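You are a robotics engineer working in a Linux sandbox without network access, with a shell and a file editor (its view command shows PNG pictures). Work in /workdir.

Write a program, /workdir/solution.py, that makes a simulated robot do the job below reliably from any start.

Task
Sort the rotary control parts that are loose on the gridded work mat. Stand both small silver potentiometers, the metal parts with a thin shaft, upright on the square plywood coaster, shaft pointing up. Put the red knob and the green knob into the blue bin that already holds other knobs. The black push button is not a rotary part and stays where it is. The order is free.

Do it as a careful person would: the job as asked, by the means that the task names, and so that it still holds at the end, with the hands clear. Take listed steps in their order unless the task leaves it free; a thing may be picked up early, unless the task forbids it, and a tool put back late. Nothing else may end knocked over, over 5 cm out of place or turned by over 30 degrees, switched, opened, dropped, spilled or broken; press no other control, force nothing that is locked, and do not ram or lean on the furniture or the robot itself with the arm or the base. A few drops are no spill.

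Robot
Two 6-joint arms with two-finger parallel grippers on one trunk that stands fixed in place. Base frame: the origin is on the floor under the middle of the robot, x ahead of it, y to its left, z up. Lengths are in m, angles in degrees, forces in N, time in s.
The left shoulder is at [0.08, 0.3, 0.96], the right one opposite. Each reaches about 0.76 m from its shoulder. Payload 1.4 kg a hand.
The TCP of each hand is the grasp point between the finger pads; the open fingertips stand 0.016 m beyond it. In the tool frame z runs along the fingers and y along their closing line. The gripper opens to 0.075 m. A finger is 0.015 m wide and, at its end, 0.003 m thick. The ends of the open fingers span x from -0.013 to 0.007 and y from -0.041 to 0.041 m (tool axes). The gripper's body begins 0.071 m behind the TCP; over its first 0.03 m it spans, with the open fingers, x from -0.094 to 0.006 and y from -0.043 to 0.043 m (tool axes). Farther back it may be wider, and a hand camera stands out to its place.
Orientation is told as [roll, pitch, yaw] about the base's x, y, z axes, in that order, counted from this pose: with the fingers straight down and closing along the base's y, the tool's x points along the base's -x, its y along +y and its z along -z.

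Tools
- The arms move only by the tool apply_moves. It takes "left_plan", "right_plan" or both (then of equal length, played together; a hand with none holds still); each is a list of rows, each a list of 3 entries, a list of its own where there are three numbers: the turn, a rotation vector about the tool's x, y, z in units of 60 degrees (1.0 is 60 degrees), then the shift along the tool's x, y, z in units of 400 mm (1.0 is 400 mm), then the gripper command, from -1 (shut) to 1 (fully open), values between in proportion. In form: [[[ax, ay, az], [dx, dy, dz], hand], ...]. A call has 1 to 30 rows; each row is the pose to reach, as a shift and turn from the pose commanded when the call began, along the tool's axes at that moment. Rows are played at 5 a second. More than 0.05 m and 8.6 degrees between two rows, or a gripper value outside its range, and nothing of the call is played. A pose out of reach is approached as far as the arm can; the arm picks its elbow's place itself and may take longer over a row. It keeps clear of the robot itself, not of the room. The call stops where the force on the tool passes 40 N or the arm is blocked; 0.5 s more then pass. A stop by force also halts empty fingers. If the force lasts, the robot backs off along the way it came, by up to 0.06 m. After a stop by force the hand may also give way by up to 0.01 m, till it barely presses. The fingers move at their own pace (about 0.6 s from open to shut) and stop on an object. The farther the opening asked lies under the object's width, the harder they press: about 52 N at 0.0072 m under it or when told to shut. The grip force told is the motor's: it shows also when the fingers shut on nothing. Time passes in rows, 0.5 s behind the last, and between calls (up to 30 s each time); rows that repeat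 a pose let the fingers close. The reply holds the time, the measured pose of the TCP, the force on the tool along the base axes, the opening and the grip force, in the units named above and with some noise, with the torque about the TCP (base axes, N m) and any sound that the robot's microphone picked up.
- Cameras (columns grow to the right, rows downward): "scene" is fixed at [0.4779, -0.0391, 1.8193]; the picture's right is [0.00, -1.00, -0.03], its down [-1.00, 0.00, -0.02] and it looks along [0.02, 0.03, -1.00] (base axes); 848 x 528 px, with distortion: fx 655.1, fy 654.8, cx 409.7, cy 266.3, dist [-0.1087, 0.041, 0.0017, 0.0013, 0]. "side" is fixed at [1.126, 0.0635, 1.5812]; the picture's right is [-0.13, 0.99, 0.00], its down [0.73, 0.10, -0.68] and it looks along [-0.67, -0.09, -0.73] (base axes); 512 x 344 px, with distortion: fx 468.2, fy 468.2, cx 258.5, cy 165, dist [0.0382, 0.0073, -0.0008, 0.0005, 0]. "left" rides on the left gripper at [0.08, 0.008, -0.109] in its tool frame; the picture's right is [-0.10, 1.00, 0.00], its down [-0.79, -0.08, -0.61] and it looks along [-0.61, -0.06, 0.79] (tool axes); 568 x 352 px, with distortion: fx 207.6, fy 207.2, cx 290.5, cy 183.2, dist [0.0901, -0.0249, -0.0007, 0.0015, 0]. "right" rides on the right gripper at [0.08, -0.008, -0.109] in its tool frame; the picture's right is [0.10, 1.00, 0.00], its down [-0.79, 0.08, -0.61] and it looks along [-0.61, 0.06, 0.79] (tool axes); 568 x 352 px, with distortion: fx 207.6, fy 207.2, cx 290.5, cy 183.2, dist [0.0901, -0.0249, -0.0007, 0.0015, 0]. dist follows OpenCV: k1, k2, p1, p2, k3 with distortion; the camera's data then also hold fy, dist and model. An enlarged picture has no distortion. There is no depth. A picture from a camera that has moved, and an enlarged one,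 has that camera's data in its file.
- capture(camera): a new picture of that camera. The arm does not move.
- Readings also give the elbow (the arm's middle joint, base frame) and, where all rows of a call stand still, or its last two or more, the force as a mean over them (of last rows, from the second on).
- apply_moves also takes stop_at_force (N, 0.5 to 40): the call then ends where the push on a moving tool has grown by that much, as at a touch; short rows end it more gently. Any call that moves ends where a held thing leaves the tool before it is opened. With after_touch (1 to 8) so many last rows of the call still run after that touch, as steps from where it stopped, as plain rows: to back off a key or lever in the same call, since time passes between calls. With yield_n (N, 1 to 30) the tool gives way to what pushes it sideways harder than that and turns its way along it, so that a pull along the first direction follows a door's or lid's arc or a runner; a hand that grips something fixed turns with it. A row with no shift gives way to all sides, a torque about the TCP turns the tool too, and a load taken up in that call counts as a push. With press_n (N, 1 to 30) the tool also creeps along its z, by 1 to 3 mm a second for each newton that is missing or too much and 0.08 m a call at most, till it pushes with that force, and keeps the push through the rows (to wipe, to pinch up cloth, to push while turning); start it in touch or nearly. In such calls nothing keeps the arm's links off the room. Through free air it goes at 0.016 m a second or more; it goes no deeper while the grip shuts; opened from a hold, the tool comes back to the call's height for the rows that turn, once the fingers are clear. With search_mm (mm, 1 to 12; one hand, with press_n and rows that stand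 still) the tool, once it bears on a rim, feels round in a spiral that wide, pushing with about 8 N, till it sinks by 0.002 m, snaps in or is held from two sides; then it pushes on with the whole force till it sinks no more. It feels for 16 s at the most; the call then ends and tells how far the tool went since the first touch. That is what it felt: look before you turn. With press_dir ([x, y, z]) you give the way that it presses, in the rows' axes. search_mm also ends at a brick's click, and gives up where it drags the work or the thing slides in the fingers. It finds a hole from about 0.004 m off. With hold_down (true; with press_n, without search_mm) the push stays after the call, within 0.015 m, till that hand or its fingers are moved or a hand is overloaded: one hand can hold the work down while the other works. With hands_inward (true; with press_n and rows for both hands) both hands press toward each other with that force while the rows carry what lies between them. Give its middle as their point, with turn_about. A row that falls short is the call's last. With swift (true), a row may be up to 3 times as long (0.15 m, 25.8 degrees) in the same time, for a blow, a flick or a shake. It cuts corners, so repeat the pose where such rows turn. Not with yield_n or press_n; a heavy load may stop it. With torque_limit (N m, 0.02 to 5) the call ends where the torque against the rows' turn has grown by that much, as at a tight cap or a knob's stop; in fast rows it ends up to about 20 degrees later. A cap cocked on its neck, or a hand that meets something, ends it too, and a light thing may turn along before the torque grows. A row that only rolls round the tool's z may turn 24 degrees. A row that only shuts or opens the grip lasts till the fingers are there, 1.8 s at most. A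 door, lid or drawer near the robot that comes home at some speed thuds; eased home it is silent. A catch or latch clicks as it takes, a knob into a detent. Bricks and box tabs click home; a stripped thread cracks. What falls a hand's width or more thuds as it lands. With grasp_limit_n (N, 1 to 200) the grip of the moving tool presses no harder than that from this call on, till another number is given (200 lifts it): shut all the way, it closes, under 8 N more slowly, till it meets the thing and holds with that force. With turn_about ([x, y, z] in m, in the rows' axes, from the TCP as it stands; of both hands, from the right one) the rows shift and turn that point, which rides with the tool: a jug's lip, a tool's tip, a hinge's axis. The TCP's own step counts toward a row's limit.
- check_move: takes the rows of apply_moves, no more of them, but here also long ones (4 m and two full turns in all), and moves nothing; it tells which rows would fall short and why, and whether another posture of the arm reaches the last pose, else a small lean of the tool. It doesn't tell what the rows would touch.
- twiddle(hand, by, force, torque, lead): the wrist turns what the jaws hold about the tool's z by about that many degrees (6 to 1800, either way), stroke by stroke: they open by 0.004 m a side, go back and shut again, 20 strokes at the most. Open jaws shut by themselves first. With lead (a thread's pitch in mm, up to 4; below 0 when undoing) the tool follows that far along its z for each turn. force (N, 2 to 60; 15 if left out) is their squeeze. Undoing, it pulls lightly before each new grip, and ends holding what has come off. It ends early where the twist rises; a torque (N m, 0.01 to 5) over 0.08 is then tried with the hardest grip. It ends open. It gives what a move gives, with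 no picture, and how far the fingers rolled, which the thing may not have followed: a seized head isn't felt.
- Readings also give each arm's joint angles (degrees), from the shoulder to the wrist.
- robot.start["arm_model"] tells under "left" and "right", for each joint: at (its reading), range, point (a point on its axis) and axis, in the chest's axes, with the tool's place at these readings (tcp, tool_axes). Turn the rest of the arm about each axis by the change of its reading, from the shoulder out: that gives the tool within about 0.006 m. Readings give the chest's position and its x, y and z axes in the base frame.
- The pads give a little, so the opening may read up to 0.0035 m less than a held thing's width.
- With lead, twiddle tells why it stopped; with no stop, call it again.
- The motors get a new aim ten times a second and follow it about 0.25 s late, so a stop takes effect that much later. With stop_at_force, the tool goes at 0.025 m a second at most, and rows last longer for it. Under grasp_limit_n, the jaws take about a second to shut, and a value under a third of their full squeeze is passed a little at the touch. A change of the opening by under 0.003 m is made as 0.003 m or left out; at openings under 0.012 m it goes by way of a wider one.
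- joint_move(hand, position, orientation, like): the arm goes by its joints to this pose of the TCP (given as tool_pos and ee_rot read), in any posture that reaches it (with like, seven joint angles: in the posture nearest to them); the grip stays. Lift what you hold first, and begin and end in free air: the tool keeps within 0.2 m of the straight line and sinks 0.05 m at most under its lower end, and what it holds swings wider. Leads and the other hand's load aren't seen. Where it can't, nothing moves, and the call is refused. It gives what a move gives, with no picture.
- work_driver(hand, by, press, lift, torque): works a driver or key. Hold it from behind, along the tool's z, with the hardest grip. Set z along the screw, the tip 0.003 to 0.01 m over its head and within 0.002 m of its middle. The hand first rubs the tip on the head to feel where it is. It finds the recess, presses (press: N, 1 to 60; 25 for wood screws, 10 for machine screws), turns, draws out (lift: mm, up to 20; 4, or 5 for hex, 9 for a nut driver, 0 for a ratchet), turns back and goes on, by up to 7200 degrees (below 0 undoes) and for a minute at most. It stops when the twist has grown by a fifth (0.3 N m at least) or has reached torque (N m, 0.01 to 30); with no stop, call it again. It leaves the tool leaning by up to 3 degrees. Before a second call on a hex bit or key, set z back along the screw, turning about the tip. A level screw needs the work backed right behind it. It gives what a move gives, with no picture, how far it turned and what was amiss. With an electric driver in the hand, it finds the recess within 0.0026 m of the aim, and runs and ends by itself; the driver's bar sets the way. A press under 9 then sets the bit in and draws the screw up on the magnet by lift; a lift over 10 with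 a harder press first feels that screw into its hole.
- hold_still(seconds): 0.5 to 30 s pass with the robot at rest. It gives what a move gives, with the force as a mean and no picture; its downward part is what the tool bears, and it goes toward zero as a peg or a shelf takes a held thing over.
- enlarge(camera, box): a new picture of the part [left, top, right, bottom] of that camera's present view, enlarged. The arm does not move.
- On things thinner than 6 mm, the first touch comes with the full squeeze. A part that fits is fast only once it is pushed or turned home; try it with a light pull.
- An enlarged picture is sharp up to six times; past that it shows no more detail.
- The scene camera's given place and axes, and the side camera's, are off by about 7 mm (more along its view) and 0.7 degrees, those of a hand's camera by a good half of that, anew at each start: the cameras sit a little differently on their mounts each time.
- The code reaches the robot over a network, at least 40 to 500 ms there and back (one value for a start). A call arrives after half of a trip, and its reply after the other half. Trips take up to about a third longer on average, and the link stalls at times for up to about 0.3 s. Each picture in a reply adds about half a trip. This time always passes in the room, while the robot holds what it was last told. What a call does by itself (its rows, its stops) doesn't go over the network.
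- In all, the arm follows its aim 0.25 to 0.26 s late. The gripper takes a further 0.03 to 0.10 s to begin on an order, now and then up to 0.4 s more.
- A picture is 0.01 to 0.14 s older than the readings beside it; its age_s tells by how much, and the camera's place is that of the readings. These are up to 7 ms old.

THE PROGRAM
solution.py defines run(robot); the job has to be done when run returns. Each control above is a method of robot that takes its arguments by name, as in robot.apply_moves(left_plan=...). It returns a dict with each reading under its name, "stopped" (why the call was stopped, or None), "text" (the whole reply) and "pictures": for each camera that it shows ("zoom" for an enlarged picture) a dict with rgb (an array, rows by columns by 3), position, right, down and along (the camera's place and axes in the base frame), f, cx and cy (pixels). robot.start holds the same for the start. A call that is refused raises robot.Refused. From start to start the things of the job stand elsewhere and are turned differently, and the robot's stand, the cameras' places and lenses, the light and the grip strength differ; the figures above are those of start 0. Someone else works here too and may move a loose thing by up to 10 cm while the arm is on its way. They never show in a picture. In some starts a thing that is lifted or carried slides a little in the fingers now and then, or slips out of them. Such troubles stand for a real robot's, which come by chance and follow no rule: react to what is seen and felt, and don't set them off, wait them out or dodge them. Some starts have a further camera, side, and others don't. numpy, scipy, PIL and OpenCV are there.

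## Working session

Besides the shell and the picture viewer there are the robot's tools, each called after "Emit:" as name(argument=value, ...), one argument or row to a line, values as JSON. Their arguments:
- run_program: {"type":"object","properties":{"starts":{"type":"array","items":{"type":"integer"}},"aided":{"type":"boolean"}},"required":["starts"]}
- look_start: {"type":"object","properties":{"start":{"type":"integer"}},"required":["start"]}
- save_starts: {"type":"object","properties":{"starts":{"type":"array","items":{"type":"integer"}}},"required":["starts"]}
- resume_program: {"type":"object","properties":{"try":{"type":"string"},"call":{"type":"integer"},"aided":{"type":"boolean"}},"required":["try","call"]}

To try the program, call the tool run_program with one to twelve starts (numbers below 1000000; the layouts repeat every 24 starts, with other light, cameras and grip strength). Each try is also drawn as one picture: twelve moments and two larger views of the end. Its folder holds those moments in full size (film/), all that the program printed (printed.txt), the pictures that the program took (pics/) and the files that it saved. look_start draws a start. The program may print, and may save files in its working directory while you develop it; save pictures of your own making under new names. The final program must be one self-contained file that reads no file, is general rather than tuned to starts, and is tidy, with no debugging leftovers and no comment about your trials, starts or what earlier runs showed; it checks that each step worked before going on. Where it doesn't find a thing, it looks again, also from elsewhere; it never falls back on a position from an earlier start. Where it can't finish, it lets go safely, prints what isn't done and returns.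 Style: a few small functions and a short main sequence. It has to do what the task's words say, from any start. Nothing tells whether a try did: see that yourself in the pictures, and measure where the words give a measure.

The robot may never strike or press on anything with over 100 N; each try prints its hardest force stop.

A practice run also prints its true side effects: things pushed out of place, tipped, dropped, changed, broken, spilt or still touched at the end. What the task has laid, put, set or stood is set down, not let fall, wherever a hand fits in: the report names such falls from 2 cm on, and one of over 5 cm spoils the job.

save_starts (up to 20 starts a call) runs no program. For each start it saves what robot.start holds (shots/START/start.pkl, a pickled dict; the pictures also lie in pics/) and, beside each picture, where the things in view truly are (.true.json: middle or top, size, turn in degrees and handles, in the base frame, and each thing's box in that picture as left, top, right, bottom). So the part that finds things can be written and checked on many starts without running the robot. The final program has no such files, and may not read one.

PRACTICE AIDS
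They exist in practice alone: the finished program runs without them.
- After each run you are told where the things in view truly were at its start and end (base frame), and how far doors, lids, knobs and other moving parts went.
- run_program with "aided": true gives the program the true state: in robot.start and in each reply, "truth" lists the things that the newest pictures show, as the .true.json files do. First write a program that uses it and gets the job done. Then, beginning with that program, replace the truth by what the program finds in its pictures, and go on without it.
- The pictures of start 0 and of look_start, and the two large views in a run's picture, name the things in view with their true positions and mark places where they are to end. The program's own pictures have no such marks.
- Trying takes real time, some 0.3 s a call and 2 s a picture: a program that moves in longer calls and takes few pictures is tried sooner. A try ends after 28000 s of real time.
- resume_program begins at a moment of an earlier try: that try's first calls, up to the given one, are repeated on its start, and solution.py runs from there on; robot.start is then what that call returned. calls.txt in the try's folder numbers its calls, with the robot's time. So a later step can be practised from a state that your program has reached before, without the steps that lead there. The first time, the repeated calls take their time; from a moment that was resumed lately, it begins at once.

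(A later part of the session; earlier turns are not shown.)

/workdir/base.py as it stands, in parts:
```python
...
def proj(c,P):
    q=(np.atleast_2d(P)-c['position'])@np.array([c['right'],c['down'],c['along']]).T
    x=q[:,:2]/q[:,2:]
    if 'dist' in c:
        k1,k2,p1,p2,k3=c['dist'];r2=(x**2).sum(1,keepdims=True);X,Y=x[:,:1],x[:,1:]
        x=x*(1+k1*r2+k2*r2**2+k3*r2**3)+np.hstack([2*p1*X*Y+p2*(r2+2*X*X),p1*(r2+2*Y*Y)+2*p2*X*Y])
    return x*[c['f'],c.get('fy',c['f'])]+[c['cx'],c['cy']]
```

Emit:
run_program(
  starts=[50,53,54,57,58,59,62,63,67,69,70,71],
  aided=true,
)

```text
start 50: the program ran to its end; ended at 18 s after 23 calls; force stops 0; side effects: none; picture: runs/008_start50/film.png
truly, at the start (base frame, m): potentiometer middle [0.675, 0.165, 0.824], turned -97.0 degrees; plywood coaster middle [0.782, 0.207, 0.815], turned -27.0 degrees; potentiometer middle [0.557, 0.251, 0.824], turned 45.0 degrees; molded knob middle [0.569, -0.032, 0.819], turned -20.0 degrees; bin for knobs top [0.726, -0.08, 0.816], turned -90.0 degrees; molded knob middle [0.712, 0.085, 0.819], turned -106.0 degrees; arcade button middle [0.576, 0.1, 0.823], turned -90.0 degrees; molded knob middle [0.655, -0.114, 0.822], turned -94.0 degrees; molded knob middle [0.655, -0.076, 0.822], turned -87.0 degrees; molded knob middle [0.691, -0.112, 0.822], turned -91.0 degrees; molded knob middle [0.655, -0.039, 0.822], turned -94.0 degrees; molded knob middle [0.691, -0.076, 0.822], turned -88.0 degrees; molded knob middle [0.691, -0.039, 0.822], turned -90.0 degrees; bin for knobs middle [0.726, -0.08, 0.858], turned -90.0 degrees; gridded work mat middle [0.806, 0.165, 0.811], turned -90.0 degrees
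truly, at the end (base frame, m): potentiometer middle [0.675, 0.165, 0.824], turned -97.0 degrees; plywood coaster middle [0.782, 0.207, 0.815], turned -27.0 degrees; potentiometer middle [0.557, 0.251, 0.824], turned 45.0 degrees; molded knob middle [0.569, -0.032, 0.819], turned -20.0 degrees; bin for knobs top [0.726, -0.08, 0.816], turned -90.0 degrees; molded knob middle [0.712, 0.085, 0.819], turned -106.0 degrees; arcade button middle [0.576, 0.1, 0.823], turned -90.0 degrees; molded knob middle [0.655, -0.114, 0.822], turned -94.0 degrees; molded knob middle [0.655, -0.076, 0.822], turned -87.0 degrees; molded knob middle [0.691, -0.112, 0.822], turned -91.0 degrees; molded knob middle [0.655, -0.039, 0.822], turned -94.0 degrees; molded knob middle [0.691, -0.076, 0.822], turned -88.0 degrees; molded knob middle [0.691, -0.039, 0.822], turned -90.0 degrees; bin for knobs middle [0.726, -0.08, 0.858], turned -90.0 degrees; gridded work mat middle [0.806, 0.165, 0.811], turned -90.0 degrees

start 53: the program ran to its end; ended at 21 s after 21 calls; force stops 0; side effects: none; picture: runs/008_start53/film.png
truly, at the start (base frame, m): potentiometer middle [0.515, 0.306, 0.824], turned -144.0 degrees; plywood coaster middle [0.701, 0.267, 0.815], turned 143.0 degrees; potentiometer middle [0.56, 0.402, 0.824], turned -145.0 degrees; molded knob middle [0.555, 0.022, 0.819], turned -38.0 degrees; bin for knobs top [0.705, 0.043, 0.816], turned -90.0 degrees; molded knob middle [0.683, 0.138, 0.819], turned -104.0 degrees; molded knob middle [0.634, 0.009, 0.822], turned -94.0 degrees; molded knob middle [0.67, 0.011, 0.822], turned -91.0 degrees; molded knob middle [0.634, 0.047, 0.822], turned -87.0 degrees; molded knob middle [0.67,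 0.047, 0.822], turned -88.0 degrees
truly, at the end (base frame, m): potentiometer middle [0.515, 0.306, 0.824], turned -144.0 degrees; plywood coaster middle [0.701, 0.267, 0.815], turned 143.0 degrees; potentiometer middle [0.56, 0.402, 0.824], turned -145.0 degrees; molded knob middle [0.555, 0.022, 0.819], turned -38.0 degrees; bin for knobs top [0.705, 0.043, 0.816], turned -90.0 degrees; molded knob middle [0.683, 0.138, 0.819], turned -104.0 degrees; arcade button middle [0.555, 0.223, 0.823], turned -90.0 degrees; molded knob middle [0.634, 0.084, 0.822], turned -94.0 degrees; molded knob middle [0.67, 0.084, 0.822], turned -90.0 degrees; molded knob middle [0.634, 0.047, 0.822], turned -87.0 degrees; molded knob middle [0.67, 0.047, 0.822], turned -88.0 degrees; molded knob middle [0.634, 0.009, 0.822], turned -94.0 degrees; molded knob middle [0.67, 0.011, 0.822], turned -91.0 degrees; bin for knobs middle [0.705, 0.043, 0.858], turned -90.0 degrees; gridded work mat middle [0.785, 0.288, 0.811], turned -90.0 degrees

start 54: the program ran to its end; ended at 22 s after 21 calls; force stops 0; side effects: none; picture: runs/008_start54/film.png
truly, at the start (base frame, m): potentiometer middle [0.604, 0.074, 0.824], turned 174.0 degrees; plywood coaster middle [0.515, 0.205, 0.815], turned 150.0 degrees; potentiometer middle [0.536, 0.339, 0.824], turned -74.0 degrees; molded knob middle [0.551, -0.109, 0.819], turned -25.0 degrees; bin for knobs top [0.685, -0.13, 0.816], turned -90.0 degrees; molded knob middle [0.507, -0.005, 0.819], turned -147.0 degrees; molded knob middle [0.614, -0.164, 0.822], turned -94.0 degrees; molded knob middle [0.614, -0.126, 0.822], turned -87.0 degrees; molded knob middle [0.65, -0.162, 0.822], turned -91.0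 degrees; arcade button middle [0.535, 0.05, 0.823], turned -90.0 degrees; molded knob middle [0.614, -0.089, 0.822], turned -94.0 degrees; molded knob middle [0.65, -0.126, 0.822], turned -88.0 degrees; molded knob middle [0.65, -0.089, 0.822], turned -90.0 degrees; bin for knobs middle [0.685, -0.13, 0.858], turned -90.0 degrees; gridded work mat middle [0.765, 0.115, 0.811], turned -90.0 degrees
truly, at the end (base frame, m): potentiometer middle [0.604, 0.074, 0.824], turned 174.0 degrees; plywood coaster middle [0.515, 0.205, 0.815], turned 150.0 degrees; potentiometer middle [0.536, 0.339, 0.824], turned -74.0 degrees; molded knob middle [0.551, -0.109, 0.819], turned -25.0 degrees; bin for knobs top [0.685, -0.13, 0.816], turned -90.0 degrees; molded knob middle [0.507, -0.005, 0.819], turned -147.0 degrees; molded knob middle [0.614, -0.164, 0.822], turned -94.0 degrees; molded knob middle [0.614, -0.126, 0.822], turned -87.0 degrees; molded knob middle [0.65, -0.162, 0.822], turned -91.0 degrees; arcade button middle [0.535, 0.05, 0.823], turned -90.0 degrees; molded knob middle [0.614, -0.089, 0.822], turned -94.0 degrees; molded knob middle [0.65, -0.126, 0.822], turned -88.0 degrees; molded knob middle [0.65, -0.089, 0.822], turned -90.0 degrees; bin for knobs middle [0.685, -0.13, 0.858], turned -90.0 degrees; gridded work mat middle [0.765, 0.115, 0.811], turned -90.0 degrees

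start 57: the program ran to its end; ended at 27 s after 24 calls; force stops 0; side effects: none; picture: runs/008_start57/film.png
truly, at the start (base frame, m): potentiometer middle [0.727, 0.233, 0.824], turned -68.0 degrees; plywood coaster middle [0.684, 0.357, 0.815], turned 74.0 degrees; potentiometer middle [0.598, 0.4, 0.824], turned -20.0 degrees; molded knob middle [0.666, -0.084, 0.819], turned 61.0 degrees; bin for knobs top [0.755, 0.012, 0.816], turned -90.0 degrees; molded knob middle [0.621, 0.122, 0.819], turned 53.0 degrees; arcade button middle [0.605, 0.192, 0.823], turned -90.0 degrees; molded knob middle [0.684, 0.053, 0.822], turned -94.0 degrees; molded knob middle [0.684, -0.022, 0.822], turned -94.0 degrees; molded knob middle [0.684, 0.016, 0.822], turned -87.0 degrees; molded knob middle [0.72, 0.053, 0.822], turned -90.0 degrees; molded knob middle [0.72, -0.02, 0.822], turned -91.0 degrees; molded knob middle [0.72, 0.016, 0.822], turned -88.0 degrees; gridded work mat middle [0.835, 0.257, 0.811], turned -90.0 degrees
truly, at the end (base frame, m): potentiometer middle [0.727, 0.233, 0.824], turned -68.0 degrees; plywood coaster middle [0.684, 0.357, 0.815], turned 74.0 degrees; potentiometer middle [0.598, 0.4, 0.824], turned -20.0 degrees; molded knob middle [0.666, -0.084, 0.819], turned 61.0 degrees; bin for knobs top [0.755, 0.012, 0.816], turned -90.0 degrees; molded knob middle [0.621, 0.122, 0.819], turned 53.0 degrees; arcade button middle [0.605, 0.192, 0.823], turned -90.0 degrees; molded knob middle [0.684, 0.053, 0.822], turned -94.0 degrees; molded knob middle [0.684, -0.022, 0.822], turned -94.0 degrees; molded knob middle [0.684, 0.016, 0.822], turned -87.0 degrees; molded knob middle [0.72, 0.053, 0.822], turned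 -90.0 degrees; molded knob middle [0.72, -0.02, 0.822], turned -91.0 degrees; molded knob middle [0.72, 0.016, 0.822], turned -88.0 degrees; gridded work mat middle [0.835, 0.257, 0.811], turned -90.0 degrees; bin for knobs middle [0.755, 0.012, 0.858], turned -90.0 degrees

start 58: the program ran to its end; ended at 22 s after 21 calls; force stops 0; side effects: none; picture: runs/008_start58/film.png
truly, at the start (base frame, m): potentiometer middle [0.572, 0.167, 0.824], turned -170.0 degrees; plywood coaster middle [0.724, 0.352, 0.815], turned 113.0 degrees; potentiometer middle [0.521, 0.381, 0.824], turned -122.0 degrees; molded knob middle [0.559, -0.071, 0.819], turned 150.0 degrees; bin for knobs top [0.705, -0.053, 0.816], turned -90.0 degrees; molded knob middle [0.692, 0.052, 0.819], turned -10.0 degrees; arcade button middle [0.555, 0.127, 0.823], turned -90.0 degrees; molded knob middle [0.634, -0.087, 0.822], turned -94.0 degrees; molded knob middle [0.634, -0.049, 0.822], turned -87.0 degrees; molded knob middle [0.67, -0.085, 0.822], turned -91.0 degrees; molded knob middle [0.67, -0.049, 0.822], turned -88.0 degrees; molded knob middle [0.634, -0.012, 0.822], turned -94.0 degrees; molded knob middle [0.67, -0.012, 0.822], turned -90.0 degrees; bin for knobs middle [0.705, -0.053, 0.858], turned -90.0 degrees; gridded work mat middle [0.785, 0.192, 0.811], turned -90.0 degrees; middle cabinet first drawer middle [0.697, 0.4, 0.595], slid to 0.0 (shut 0.0, open 0.383)
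truly, at the end (base frame, m): potentiometer middle [0.572, 0.167, 0.824], turned -170.0 degrees; plywood coaster middle [0.724, 0.352, 0.815], turned 113.0 degrees; potentiometer middle [0.521, 0.381, 0.824], turned -122.0 degrees; molded knob middle [0.559, -0.071, 0.819], turned 150.0 degrees; bin for knobs top [0.705, -0.053, 0.816], turned -90.0 degrees; molded knob middle [0.692, 0.052, 0.819], turned -10.0 degrees; arcade button middle [0.555, 0.127, 0.823], turned -90.0 degrees; molded knob middle [0.634, -0.087, 0.822], turned -94.0 degrees; molded knob middle [0.67, -0.085, 0.822], turned -91.0 degrees; molded knob middle [0.634, -0.049, 0.822], turned -87.0 degrees; molded knob middle [0.67, -0.049, 0.822], turned -88.0 degrees; molded knob middle [0.634, -0.012, 0.822], turned -94.0 degrees; bin for knobs middle [0.705, -0.053, 0.858], turned -90.0 degrees; molded knob middle [0.67, -0.012, 0.822], turned -90.0 degrees; gridded work mat middle [0.785, 0.192, 0.811], turned -90.0 degrees; middle cabinet first drawer middle [0.697, 0.4, 0.595], slid to 0.0 (shut 0.0, open 0.383)
truly, parts that move: middle cabinet first drawer slides from 0 (shut) to 383 (open) mm: 0 at the start, 0 to 0 on the way, 0 at the end

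start 59: the program ran to its end; ended at 19 s after 21 calls; force stops 0; side effects: none; picture: runs/008_start59/film.png
truly, at the start (base frame, m): potentiometer middle [0.59, -0.051, 0.824], turned -41.0 degrees; plywood coaster middle [0.705, 0.043, 0.815], turned -79.0 degrees; potentiometer middle [0.527, 0.029, 0.824], turned -33.0 degrees; molded knob middle [0.545, -0.344, 0.819], turned 111.0 degrees; bin for knobs top [0.705, -0.253, 0.816], turned -90.0 degrees; molded knob middle [0.561, -0.146, 0.819], turned 126.0 degrees; molded knob middle [0.634, -0.287, 0.822], turned -94.0 degrees; molded knob middle [0.634, -0.249, 0.822], turned -87.0 degrees; molded knob middle [0.634, -0.212, 0.822], turned -94.0 degrees; molded knob middle [0.67, -0.285, 0.822], turned -91.0 degrees; arcade button middle [0.555, -0.073, 0.823], turned -90.0 degrees; molded knob middle [0.67, -0.249, 0.822], turned -88.0 degrees; molded knob middle [0.67, -0.212, 0.822], turned -90.0 degrees; bin for knobs middle [0.705, -0.253, 0.858], turned -90.0 degrees; middle cabinet first drawer middle [0.697, 0.45, 0.595], slid to 0.0 (shut 0.0, open 0.383)
truly, at the end (base frame, m): potentiometer middle [0.59, -0.051, 0.824], turned -41.0 degrees; plywood coaster middle [0.705, 0.043, 0.815], turned -79.0 degrees; potentiometer middle [0.527, 0.029, 0.824], turned -33.0 degrees; molded knob middle [0.545, -0.344, 0.819], turned 111.0 degrees; bin for knobs top [0.705, -0.253, 0.816], turned -90.0 degrees; molded knob middle [0.561, -0.146, 0.819], turned 126.0 degrees; molded knob middle [0.634, -0.249, 0.822], turned -87.0 degrees; molded knob middle [0.634, -0.287, 0.822], turned -94.0 degrees; molded knob middle [0.634, -0.212, 0.822], turned -94.0 degrees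; arcade button middle [0.555, -0.073, 0.823], turned -90.0 degrees; molded knob middle [0.67, -0.249, 0.822], turned -88.0 degrees; molded knob middle [0.67, -0.285, 0.822], turned -91.0 degrees; molded knob middle [0.67, -0.212, 0.822], turned -90.0 degrees; bin for knobs middle [0.705, -0.253, 0.858], turned -90.0 degrees; gridded work mat middle [0.785, -0.008, 0.811], turned -90.0 degrees
truly, parts that move: middle cabinet first drawer slides from 0 (shut) to 383 (open) mm: 0 at the start, 0 to 0 on the way, 0 at the end

start 62: the program ran to its end; ended at 16 s after 23 calls; force stops 0; side effects: none; picture: runs/008_start62/film.png
truly, at the start (base frame, m): potentiometer middle [0.623, 0.137, 0.824], turned -57.0 degrees; plywood coaster middle [0.731, 0.131, 0.815], turned -74.0 degrees; potentiometer middle [0.584, 0.105, 0.824], turned 179.0 degrees; molded knob middle [0.581, -0.184, 0.819], turned -117.0 degrees; bin for knobs top [0.755, -0.268, 0.816], turned -90.0 degrees; molded knob middle [0.615, -0.3, 0.819], turned -16.0 degrees; molded knob middle [0.684, -0.302, 0.822], turned -94.0 degrees; molded knob middle [0.684, -0.264, 0.822], turned -87.0 degrees; molded knob middle [0.684, -0.227, 0.822], turned -94.0 degrees; arcade button middle [0.605, -0.088, 0.823], turned -90.0 degrees; molded knob middle [0.72, -0.3, 0.822], turned -91.0 degrees; molded knob middle [0.72, -0.264, 0.822], turned -88.0 degrees; molded knob middle [0.72, -0.227, 0.822], turned -90.0 degrees; bin for knobs middle [0.755, -0.268, 0.858], turned -90.0 degrees
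truly, at the end (base frame, m): potentiometer middle [0.623, 0.137, 0.824], turned -57.0 degrees; plywood coaster middle [0.731, 0.131, 0.815], turned -74.0 degrees; potentiometer middle [0.584, 0.105, 0.824], turned 179.0 degrees; molded knob middle [0.581, -0.184, 0.819], turned -117.0 degrees; bin for knobs top [0.755, -0.268, 0.816], turned -90.0 degrees; molded knob middle [0.615, -0.3, 0.819], turned -16.0 degrees; arcade button middle [0.605, -0.088, 0.823], turned -90.0 degrees; molded knob middle [0.684, -0.264, 0.822], turned -87.0 degrees; molded knob middle [0.684, -0.227, 0.822], turned -94.0 degrees; molded knob middle [0.684, -0.302, 0.822], turned -94.0 degrees; molded knob middle [0.72, -0.264, 0.822], turned -88.0 degrees; molded knob middle [0.72, -0.227, 0.822], turned -90.0 degrees; molded knob middle [0.72, -0.3, 0.822], turned -91.0 degrees; bin for knobs middle [0.755, -0.268, 0.858], turned -90.0 degrees; gridded work mat middle [0.835, -0.023, 0.811], turned -90.0 degrees

start 63: the program ran to its end; ended at 18 s after 22 calls; force stops 0; side effects: none; picture: runs/008_start63/film.png
truly, at the start (base frame, m): potentiometer middle [0.619, 0.178, 0.824], turned 156.0 degrees; plywood coaster middle [0.708, 0.171, 0.815], turned 8.0 degrees; potentiometer middle [0.558, 0.37, 0.824], turned 6.0 degrees; molded knob middle [0.648, 0.064, 0.819], turned 123.0 degrees; bin for knobs top [0.705, -0.047, 0.816], turned -90.0 degrees; molded knob middle [0.544, -0.073, 0.819], turned -25.0 degrees; arcade button middle [0.555, 0.133, 0.823], turned -90.0 degrees; molded knob middle [0.634, -0.081, 0.822], turned -94.0 degrees; molded knob middle [0.634, -0.043, 0.822], turned -87.0 degrees; molded knob middle [0.67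, -0.079, 0.822], turned -91.0 degrees; molded knob middle [0.67, -0.043, 0.822], turned -88.0 degrees; molded knob middle [0.634, -0.006, 0.822], turned -94.0 degrees; gridded work mat middle [0.785, 0.198, 0.811], turned -90.0 degrees; molded knob middle [0.67, -0.006, 0.822], turned -90.0 degrees; bin for knobs middle [0.705, -0.047, 0.858], turned -90.0 degrees; middle cabinet first drawer middle [0.697, 0.35, 0.595], slid to 0.0 (shut 0.0, open 0.383)
truly, at the end (base frame, m): potentiometer middle [0.619, 0.178, 0.824], turned 156.0 degrees; plywood coaster middle [0.708, 0.171, 0.815], turned 8.0 degrees; potentiometer middle [0.558, 0.37, 0.824], turned 6.0 degrees; molded knob middle [0.648, 0.064, 0.819], turned 123.0 degrees; bin for knobs top [0.705, -0.047, 0.816], turned -90.0 degrees; molded knob middle [0.544, -0.073, 0.819], turned -25.0 degrees; arcade button middle [0.555, 0.133, 0.823], turned -90.0 degrees; molded knob middle [0.634, -0.081, 0.822], turned -94.0 degrees; molded knob middle [0.67, -0.079, 0.822], turned -91.0 degrees; molded knob middle [0.634, -0.043, 0.822], turned -87.0 degrees; molded knob middle [0.67, -0.043, 0.822], turned -88.0 degrees; molded knob middle [0.634, -0.006, 0.822], turned -94.0 degrees; bin for knobs middle [0.705, -0.047, 0.858], turned -90.0 degrees; molded knob middle [0.67, -0.006, 0.822], turned -90.0 degrees; gridded work mat middle [0.785, 0.198, 0.811], turned -90.0 degrees; middle cabinet first drawer middle [0.697, 0.35, 0.595], slid to 0.0 (shut 0.0, open 0.383)
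truly, parts that move: middle cabinet first drawer slides from 0 (shut) to 383 (open) mm: 0 at the start, 0 to 0 on the way, 0 at the end; wide cabinet first drawer slides from 0 (shut) to 317 (open) mm: 0 at the start, 0 to 0 on the way, 0 at the end

start 67: the program ran to its end; ended at 16 s after 21 calls; force stops 0; side effects: none; picture: runs/008_start67/film.png
truly, at the start (base frame, m): potentiometer middle [0.668, 0.199, 0.824], turned -72.0 degrees; plywood coaster middle [0.744, 0.365, 0.815], turned -53.0 degrees; potentiometer middle [0.582, 0.399, 0.824], turned 143.0 degrees; molded knob middle [0.535, -0.042, 0.819], turned -133.0 degrees; bin for knobs top [0.705, 0.011, 0.816], turned -90.0 degrees; molded knob middle [0.711, 0.138, 0.819], turned -129.0 degrees; arcade button middle [0.555, 0.191, 0.823], turned -90.0 degrees; molded knob middle [0.634, 0.052, 0.822], turned -94.0 degrees; molded knob middle [0.634, -0.023, 0.822], turned -94.0 degrees; molded knob middle [0.67, 0.052, 0.822], turned -90.0 degrees; molded knob middle [0.634, 0.015, 0.822], turned -87.0 degrees; molded knob middle [0.67, -0.021, 0.822], turned -91.0 degrees; gridded work mat middle [0.785, 0.256, 0.811], turned -90.0 degrees; molded knob middle [0.67, 0.015, 0.822], turned -88.0 degrees; middle cabinet first drawer middle [0.697, 0.4, 0.595], slid to 0.0 (shut 0.0, open 0.383); bin for knobs middle [0.705, 0.011, 0.858], turned -90.0 degrees
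truly, at the end (base frame, m): potentiometer middle [0.668, 0.199, 0.824], turned -72.0 degrees; plywood coaster middle [0.744, 0.365, 0.815], turned -53.0 degrees; potentiometer middle [0.582, 0.399, 0.824], turned 143.0 degrees; molded knob middle [0.535, -0.042, 0.819], turned -133.0 degrees; bin for knobs top [0.705, 0.011, 0.816], turned -90.0 degrees; molded knob middle [0.711, 0.138, 0.819], turned -129.0 degrees; arcade button middle [0.555, 0.191, 0.823], turned -90.0 degrees; molded knob middle [0.634, 0.052, 0.822], turned -94.0 degrees; molded knob middle [0.67, 0.052, 0.822], turned -90.0 degrees; molded knob middle [0.634, -0.023, 0.822], turned -94.0 degrees; molded knob middle [0.634, 0.015, 0.822], turned -87.0 degrees; molded knob middle [0.67, -0.021, 0.822], turned -91.0 degrees; molded knob middle [0.67, 0.015, 0.822], turned -88.0 degrees; gridded work mat middle [0.785, 0.256, 0.811], turned -90.0 degrees; bin for knobs middle [0.705, 0.011, 0.858], turned -90.0 degrees; middle cabinet first drawer middle [0.697, 0.4, 0.595], slid to 0.0 (shut 0.0, open 0.383)
truly, parts that move: middle cabinet first drawer slides from 0 (shut) to 383 (open) mm: 0 at the start, 0 to 0 on the way, 0 at the end

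start 69: the program ran to its end; ended at 23 s after 24 calls; force stops 0; side effects: none; picture: runs/008_start69/film.png
truly, at the start (base frame, m): potentiometer middle [0.697, 0.135, 0.824], turned 135.0 degrees; plywood coaster middle [0.722, 0.241, 0.815], turned -67.0 degrees; potentiometer middle [0.688, 0.339, 0.824], turned 100.0 degrees; molded knob middle [0.589, -0.153, 0.819], turned -85.0 degrees; bin for knobs top [0.705, -0.056, 0.816], turned -90.0 degrees; molded knob middle [0.649, 0.07, 0.819], turned -32.0 degrees; arcade button middle [0.555, 0.124, 0.823], turned -90.0 degrees; molded knob middle [0.634, -0.09, 0.822], turned -94.0 degrees; molded knob middle [0.634, -0.052, 0.822], turned -87.0 degrees; molded knob middle [0.67, -0.088, 0.822], turned -91.0 degrees; molded knob middle [0.67, -0.052, 0.822], turned -88.0 degrees; molded knob middle [0.634, -0.015, 0.822], turned -94.0 degrees; molded knob middle [0.67, -0.015, 0.822], turned -90.0 degrees; bin for knobs middle [0.705, -0.056, 0.858], turned -90.0 degrees; gridded work mat middle [0.785, 0.189, 0.811], turned -90.0 degrees; middle cabinet first drawer middle [0.697, 0.4, 0.595], slid to 0.0 (shut 0.0, open 0.383)
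truly, at the end (base frame, m): potentiometer middle [0.697, 0.135, 0.824], turned 135.0 degrees; plywood coaster middle [0.722, 0.241, 0.815], turned -67.0 degrees; potentiometer middle [0.688, 0.339, 0.824], turned 100.0 degrees; molded knob middle [0.589, -0.153, 0.819], turned -85.0 degrees; bin for knobs top [0.705, -0.056, 0.816], turned -90.0 degrees; molded knob middle [0.649, 0.07, 0.819], turned -32.0 degrees; arcade button middle [0.555, 0.124, 0.823], turned -90.0 degrees; molded knob middle [0.634, -0.09, 0.822], turned -94.0 degrees; molded knob middle [0.634, -0.052, 0.822], turned -87.0 degrees; molded knob middle [0.67, -0.088, 0.822], turned -91.0 degrees; molded knob middle [0.67, -0.052, 0.822], turned -88.0 degrees; molded knob middle [0.634, -0.015, 0.822], turned -94.0 degrees; bin for knobs middle [0.705, -0.056, 0.858], turned -90.0 degrees; molded knob middle [0.67, -0.015, 0.822], turned -90.0 degrees; gridded work mat middle [0.785, 0.189, 0.811], turned -90.0 degrees; middle cabinet first drawer middle [0.697, 0.4, 0.595], slid to 0.0 (shut 0.0, open 0.383)
truly, parts that move: middle cabinet first drawer slides from 0 (shut) to 383 (open) mm: 0 at the start, 0 to 0 on the way, 0 at the end

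start 70: the program ran to its end; ended at 16 s after 21 calls; force stops 0; side effects: none; picture: runs/008_start70/film.png
truly, at the start (base frame, m): potentiometer middle [0.702, 0.13, 0.824], turned 6.0 degrees; plywood coaster middle [0.71, 0.244, 0.815], turned -23.0 degrees; potentiometer middle [0.56, 0.17, 0.824], turned 174.0 degrees; molded knob middle [0.613, 0.0, 0.819], turned -49.0 degrees; bin for knobs top [0.681, -0.13, 0.816], turned -90.0 degrees; molded knob middle [0.636, 0.098, 0.819], turned 110.0 degrees; molded knob middle [0.61, -0.164, 0.822], turned -94.0 degrees; molded knob middle [0.61, -0.126, 0.822], turned -87.0 degrees; arcade button middle [0.531, 0.05, 0.823], turned -90.0 degrees; molded knob middle [0.646, -0.162, 0.822], turned -91.0 degrees; molded knob middle [0.61, -0.089, 0.822], turned -94.0 degrees; molded knob middle [0.646, -0.126, 0.822], turned -88.0 degrees; molded knob middle [0.646, -0.089, 0.822], turned -90.0 degrees; bin for knobs middle [0.681, -0.13, 0.858], turned -90.0 degrees; gridded work mat middle [0.761, 0.115, 0.811], turned -90.0 degrees
truly, at the end (base frame, m): potentiometer middle [0.702, 0.13, 0.824], turned 6.0 degrees; plywood coaster middle [0.71, 0.244, 0.815], turned -23.0 degrees; potentiometer middle [0.56, 0.17, 0.824], turned 174.0 degrees; molded knob middle [0.613, 0.0, 0.819], turned -49.0 degrees; bin for knobs top [0.681, -0.13, 0.816], turned -90.0 degrees; molded knob middle [0.636, 0.098, 0.819], turned 110.0 degrees; molded knob middle [0.61, -0.164, 0.822], turned -94.0 degrees; molded knob middle [0.61, -0.126, 0.822], turned -87.0 degrees; molded knob middle [0.646, -0.162, 0.822], turned -91.0 degrees; arcade button middle [0.531, 0.05, 0.823], turned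 -90.0 degrees; molded knob middle [0.61, -0.089, 0.822], turned -94.0 degrees; molded knob middle [0.646, -0.126, 0.822], turned -88.0 degrees; molded knob middle [0.646, -0.089, 0.822], turned -90.0 degrees; bin for knobs middle [0.681, -0.13, 0.858], turned -90.0 degrees; gridded work mat middle [0.761, 0.115, 0.811], turned -90.0 degrees

start 71: the program ran to its end; ended at 18 s after 20 calls; force stops 0; side effects: none; picture: runs/008_start71/film.png
truly, at the start (base frame, m): potentiometer middle [0.539, -0.032, 0.824], turned -134.0 degrees; plywood coaster middle [0.766, 0.151, 0.815], turned -120.0 degrees; potentiometer middle [0.646, 0.205, 0.824], turned 38.0 degrees; molded knob middle [0.54, -0.332, 0.819], turned 16.0 degrees; bin for knobs top [0.705, -0.256, 0.816], turned -90.0 degrees; molded knob middle [0.627, -0.145, 0.819], turned 61.0 degrees; molded knob middle [0.634, -0.29, 0.822], turned -94.0 degrees; molded knob middle [0.634, -0.252, 0.822], turned -87.0 degrees; molded knob middle [0.634, -0.215, 0.822], turned -94.0 degrees; molded knob middle [0.67, -0.288, 0.822], turned -91.0 degrees; arcade button middle [0.555, -0.076, 0.823], turned -90.0 degrees; molded knob middle [0.67, -0.252, 0.822], turned -88.0 degrees; molded knob middle [0.67, -0.215, 0.822], turned -90.0 degrees; bin for knobs middle [0.705, -0.256, 0.858], turned -90.0 degrees; middle cabinet first drawer middle [0.697, 0.4, 0.595], slid to 0.0 (shut 0.0, open 0.383)
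truly, at the end (base frame, m): potentiometer middle [0.539, -0.032, 0.824], turned -134.0 degrees; plywood coaster middle [0.766, 0.151, 0.815], turned -120.0 degrees; potentiometer middle [0.646, 0.205, 0.824], turned 38.0 degrees; molded knob middle [0.54, -0.332, 0.819], turned 16.0 degrees; bin for knobs top [0.705, -0.256, 0.816], turned -90.0 degrees; molded knob middle [0.627, -0.145, 0.819], turned 61.0 degrees; molded knob middle [0.634, -0.252, 0.822], turned -87.0 degrees; molded knob middle [0.634, -0.215, 0.822], turned -94.0 degrees; molded knob middle [0.634, -0.29, 0.822], turned -94.0 degrees; arcade button middle [0.555, -0.076, 0.823], turned -90.0 degrees; molded knob middle [0.67, -0.252, 0.822], turned -88.0 degrees; molded knob middle [0.67, -0.215, 0.822], turned -90.0 degrees; molded knob middle [0.67, -0.288, 0.822], turned -91.0 degrees; bin for knobs middle [0.705, -0.256, 0.858], turned -90.0 degrees; gridded work mat middle [0.785, -0.011, 0.811], turned -90.0 degrees; middle cabinet first drawer middle [0.697, 0.4, 0.595], slid to 0.0 (shut 0.0, open 0.383)
truly, parts that move: middle cabinet first drawer slides from 0 (shut) to 383 (open) mm: 0 at the start, 0 to 0 on the way, 0 at the end
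```

```bash
cd /workdir
cat > v3.py <<'E'
from base import *
import glob
ims=[];fs=[]
for d in sorted(glob.glob('runs/008_*')):
    D=pickle.load(open(d+'/log.pkl','rb'));row=[]
    for t in D['truth']:
        if t['name'] in('potentiometer','arcade button') or t['name']=='molded knob' and t['foot_top_z'][0]<.8145:
            best=max(D['tiles'],key=lambda c:np.min(np.r_[proj(c,t['centre'])[0],[848,528]-proj(c,t['centre'])[0]]))
            u=proj(best,t['centre'])[0]
            row.append(cv2.resize(cv2.getRectSubPix(best['rgb'][:,:,::-1].copy(),(100,100),tuple(u)),(160,160),interpolation=cv2.INTER_CUBIC))
    while len(row)<5:row.append(np.zeros((160,160,3),np.uint8))
    ims.append(np.hstack(row))
cv2.imwrite('viz/z.png',np.hstack([np.vstack(ims[:6]),np.vstack(ims[6:])]))
E
python3 v3.py
```

```text
(no output)
```

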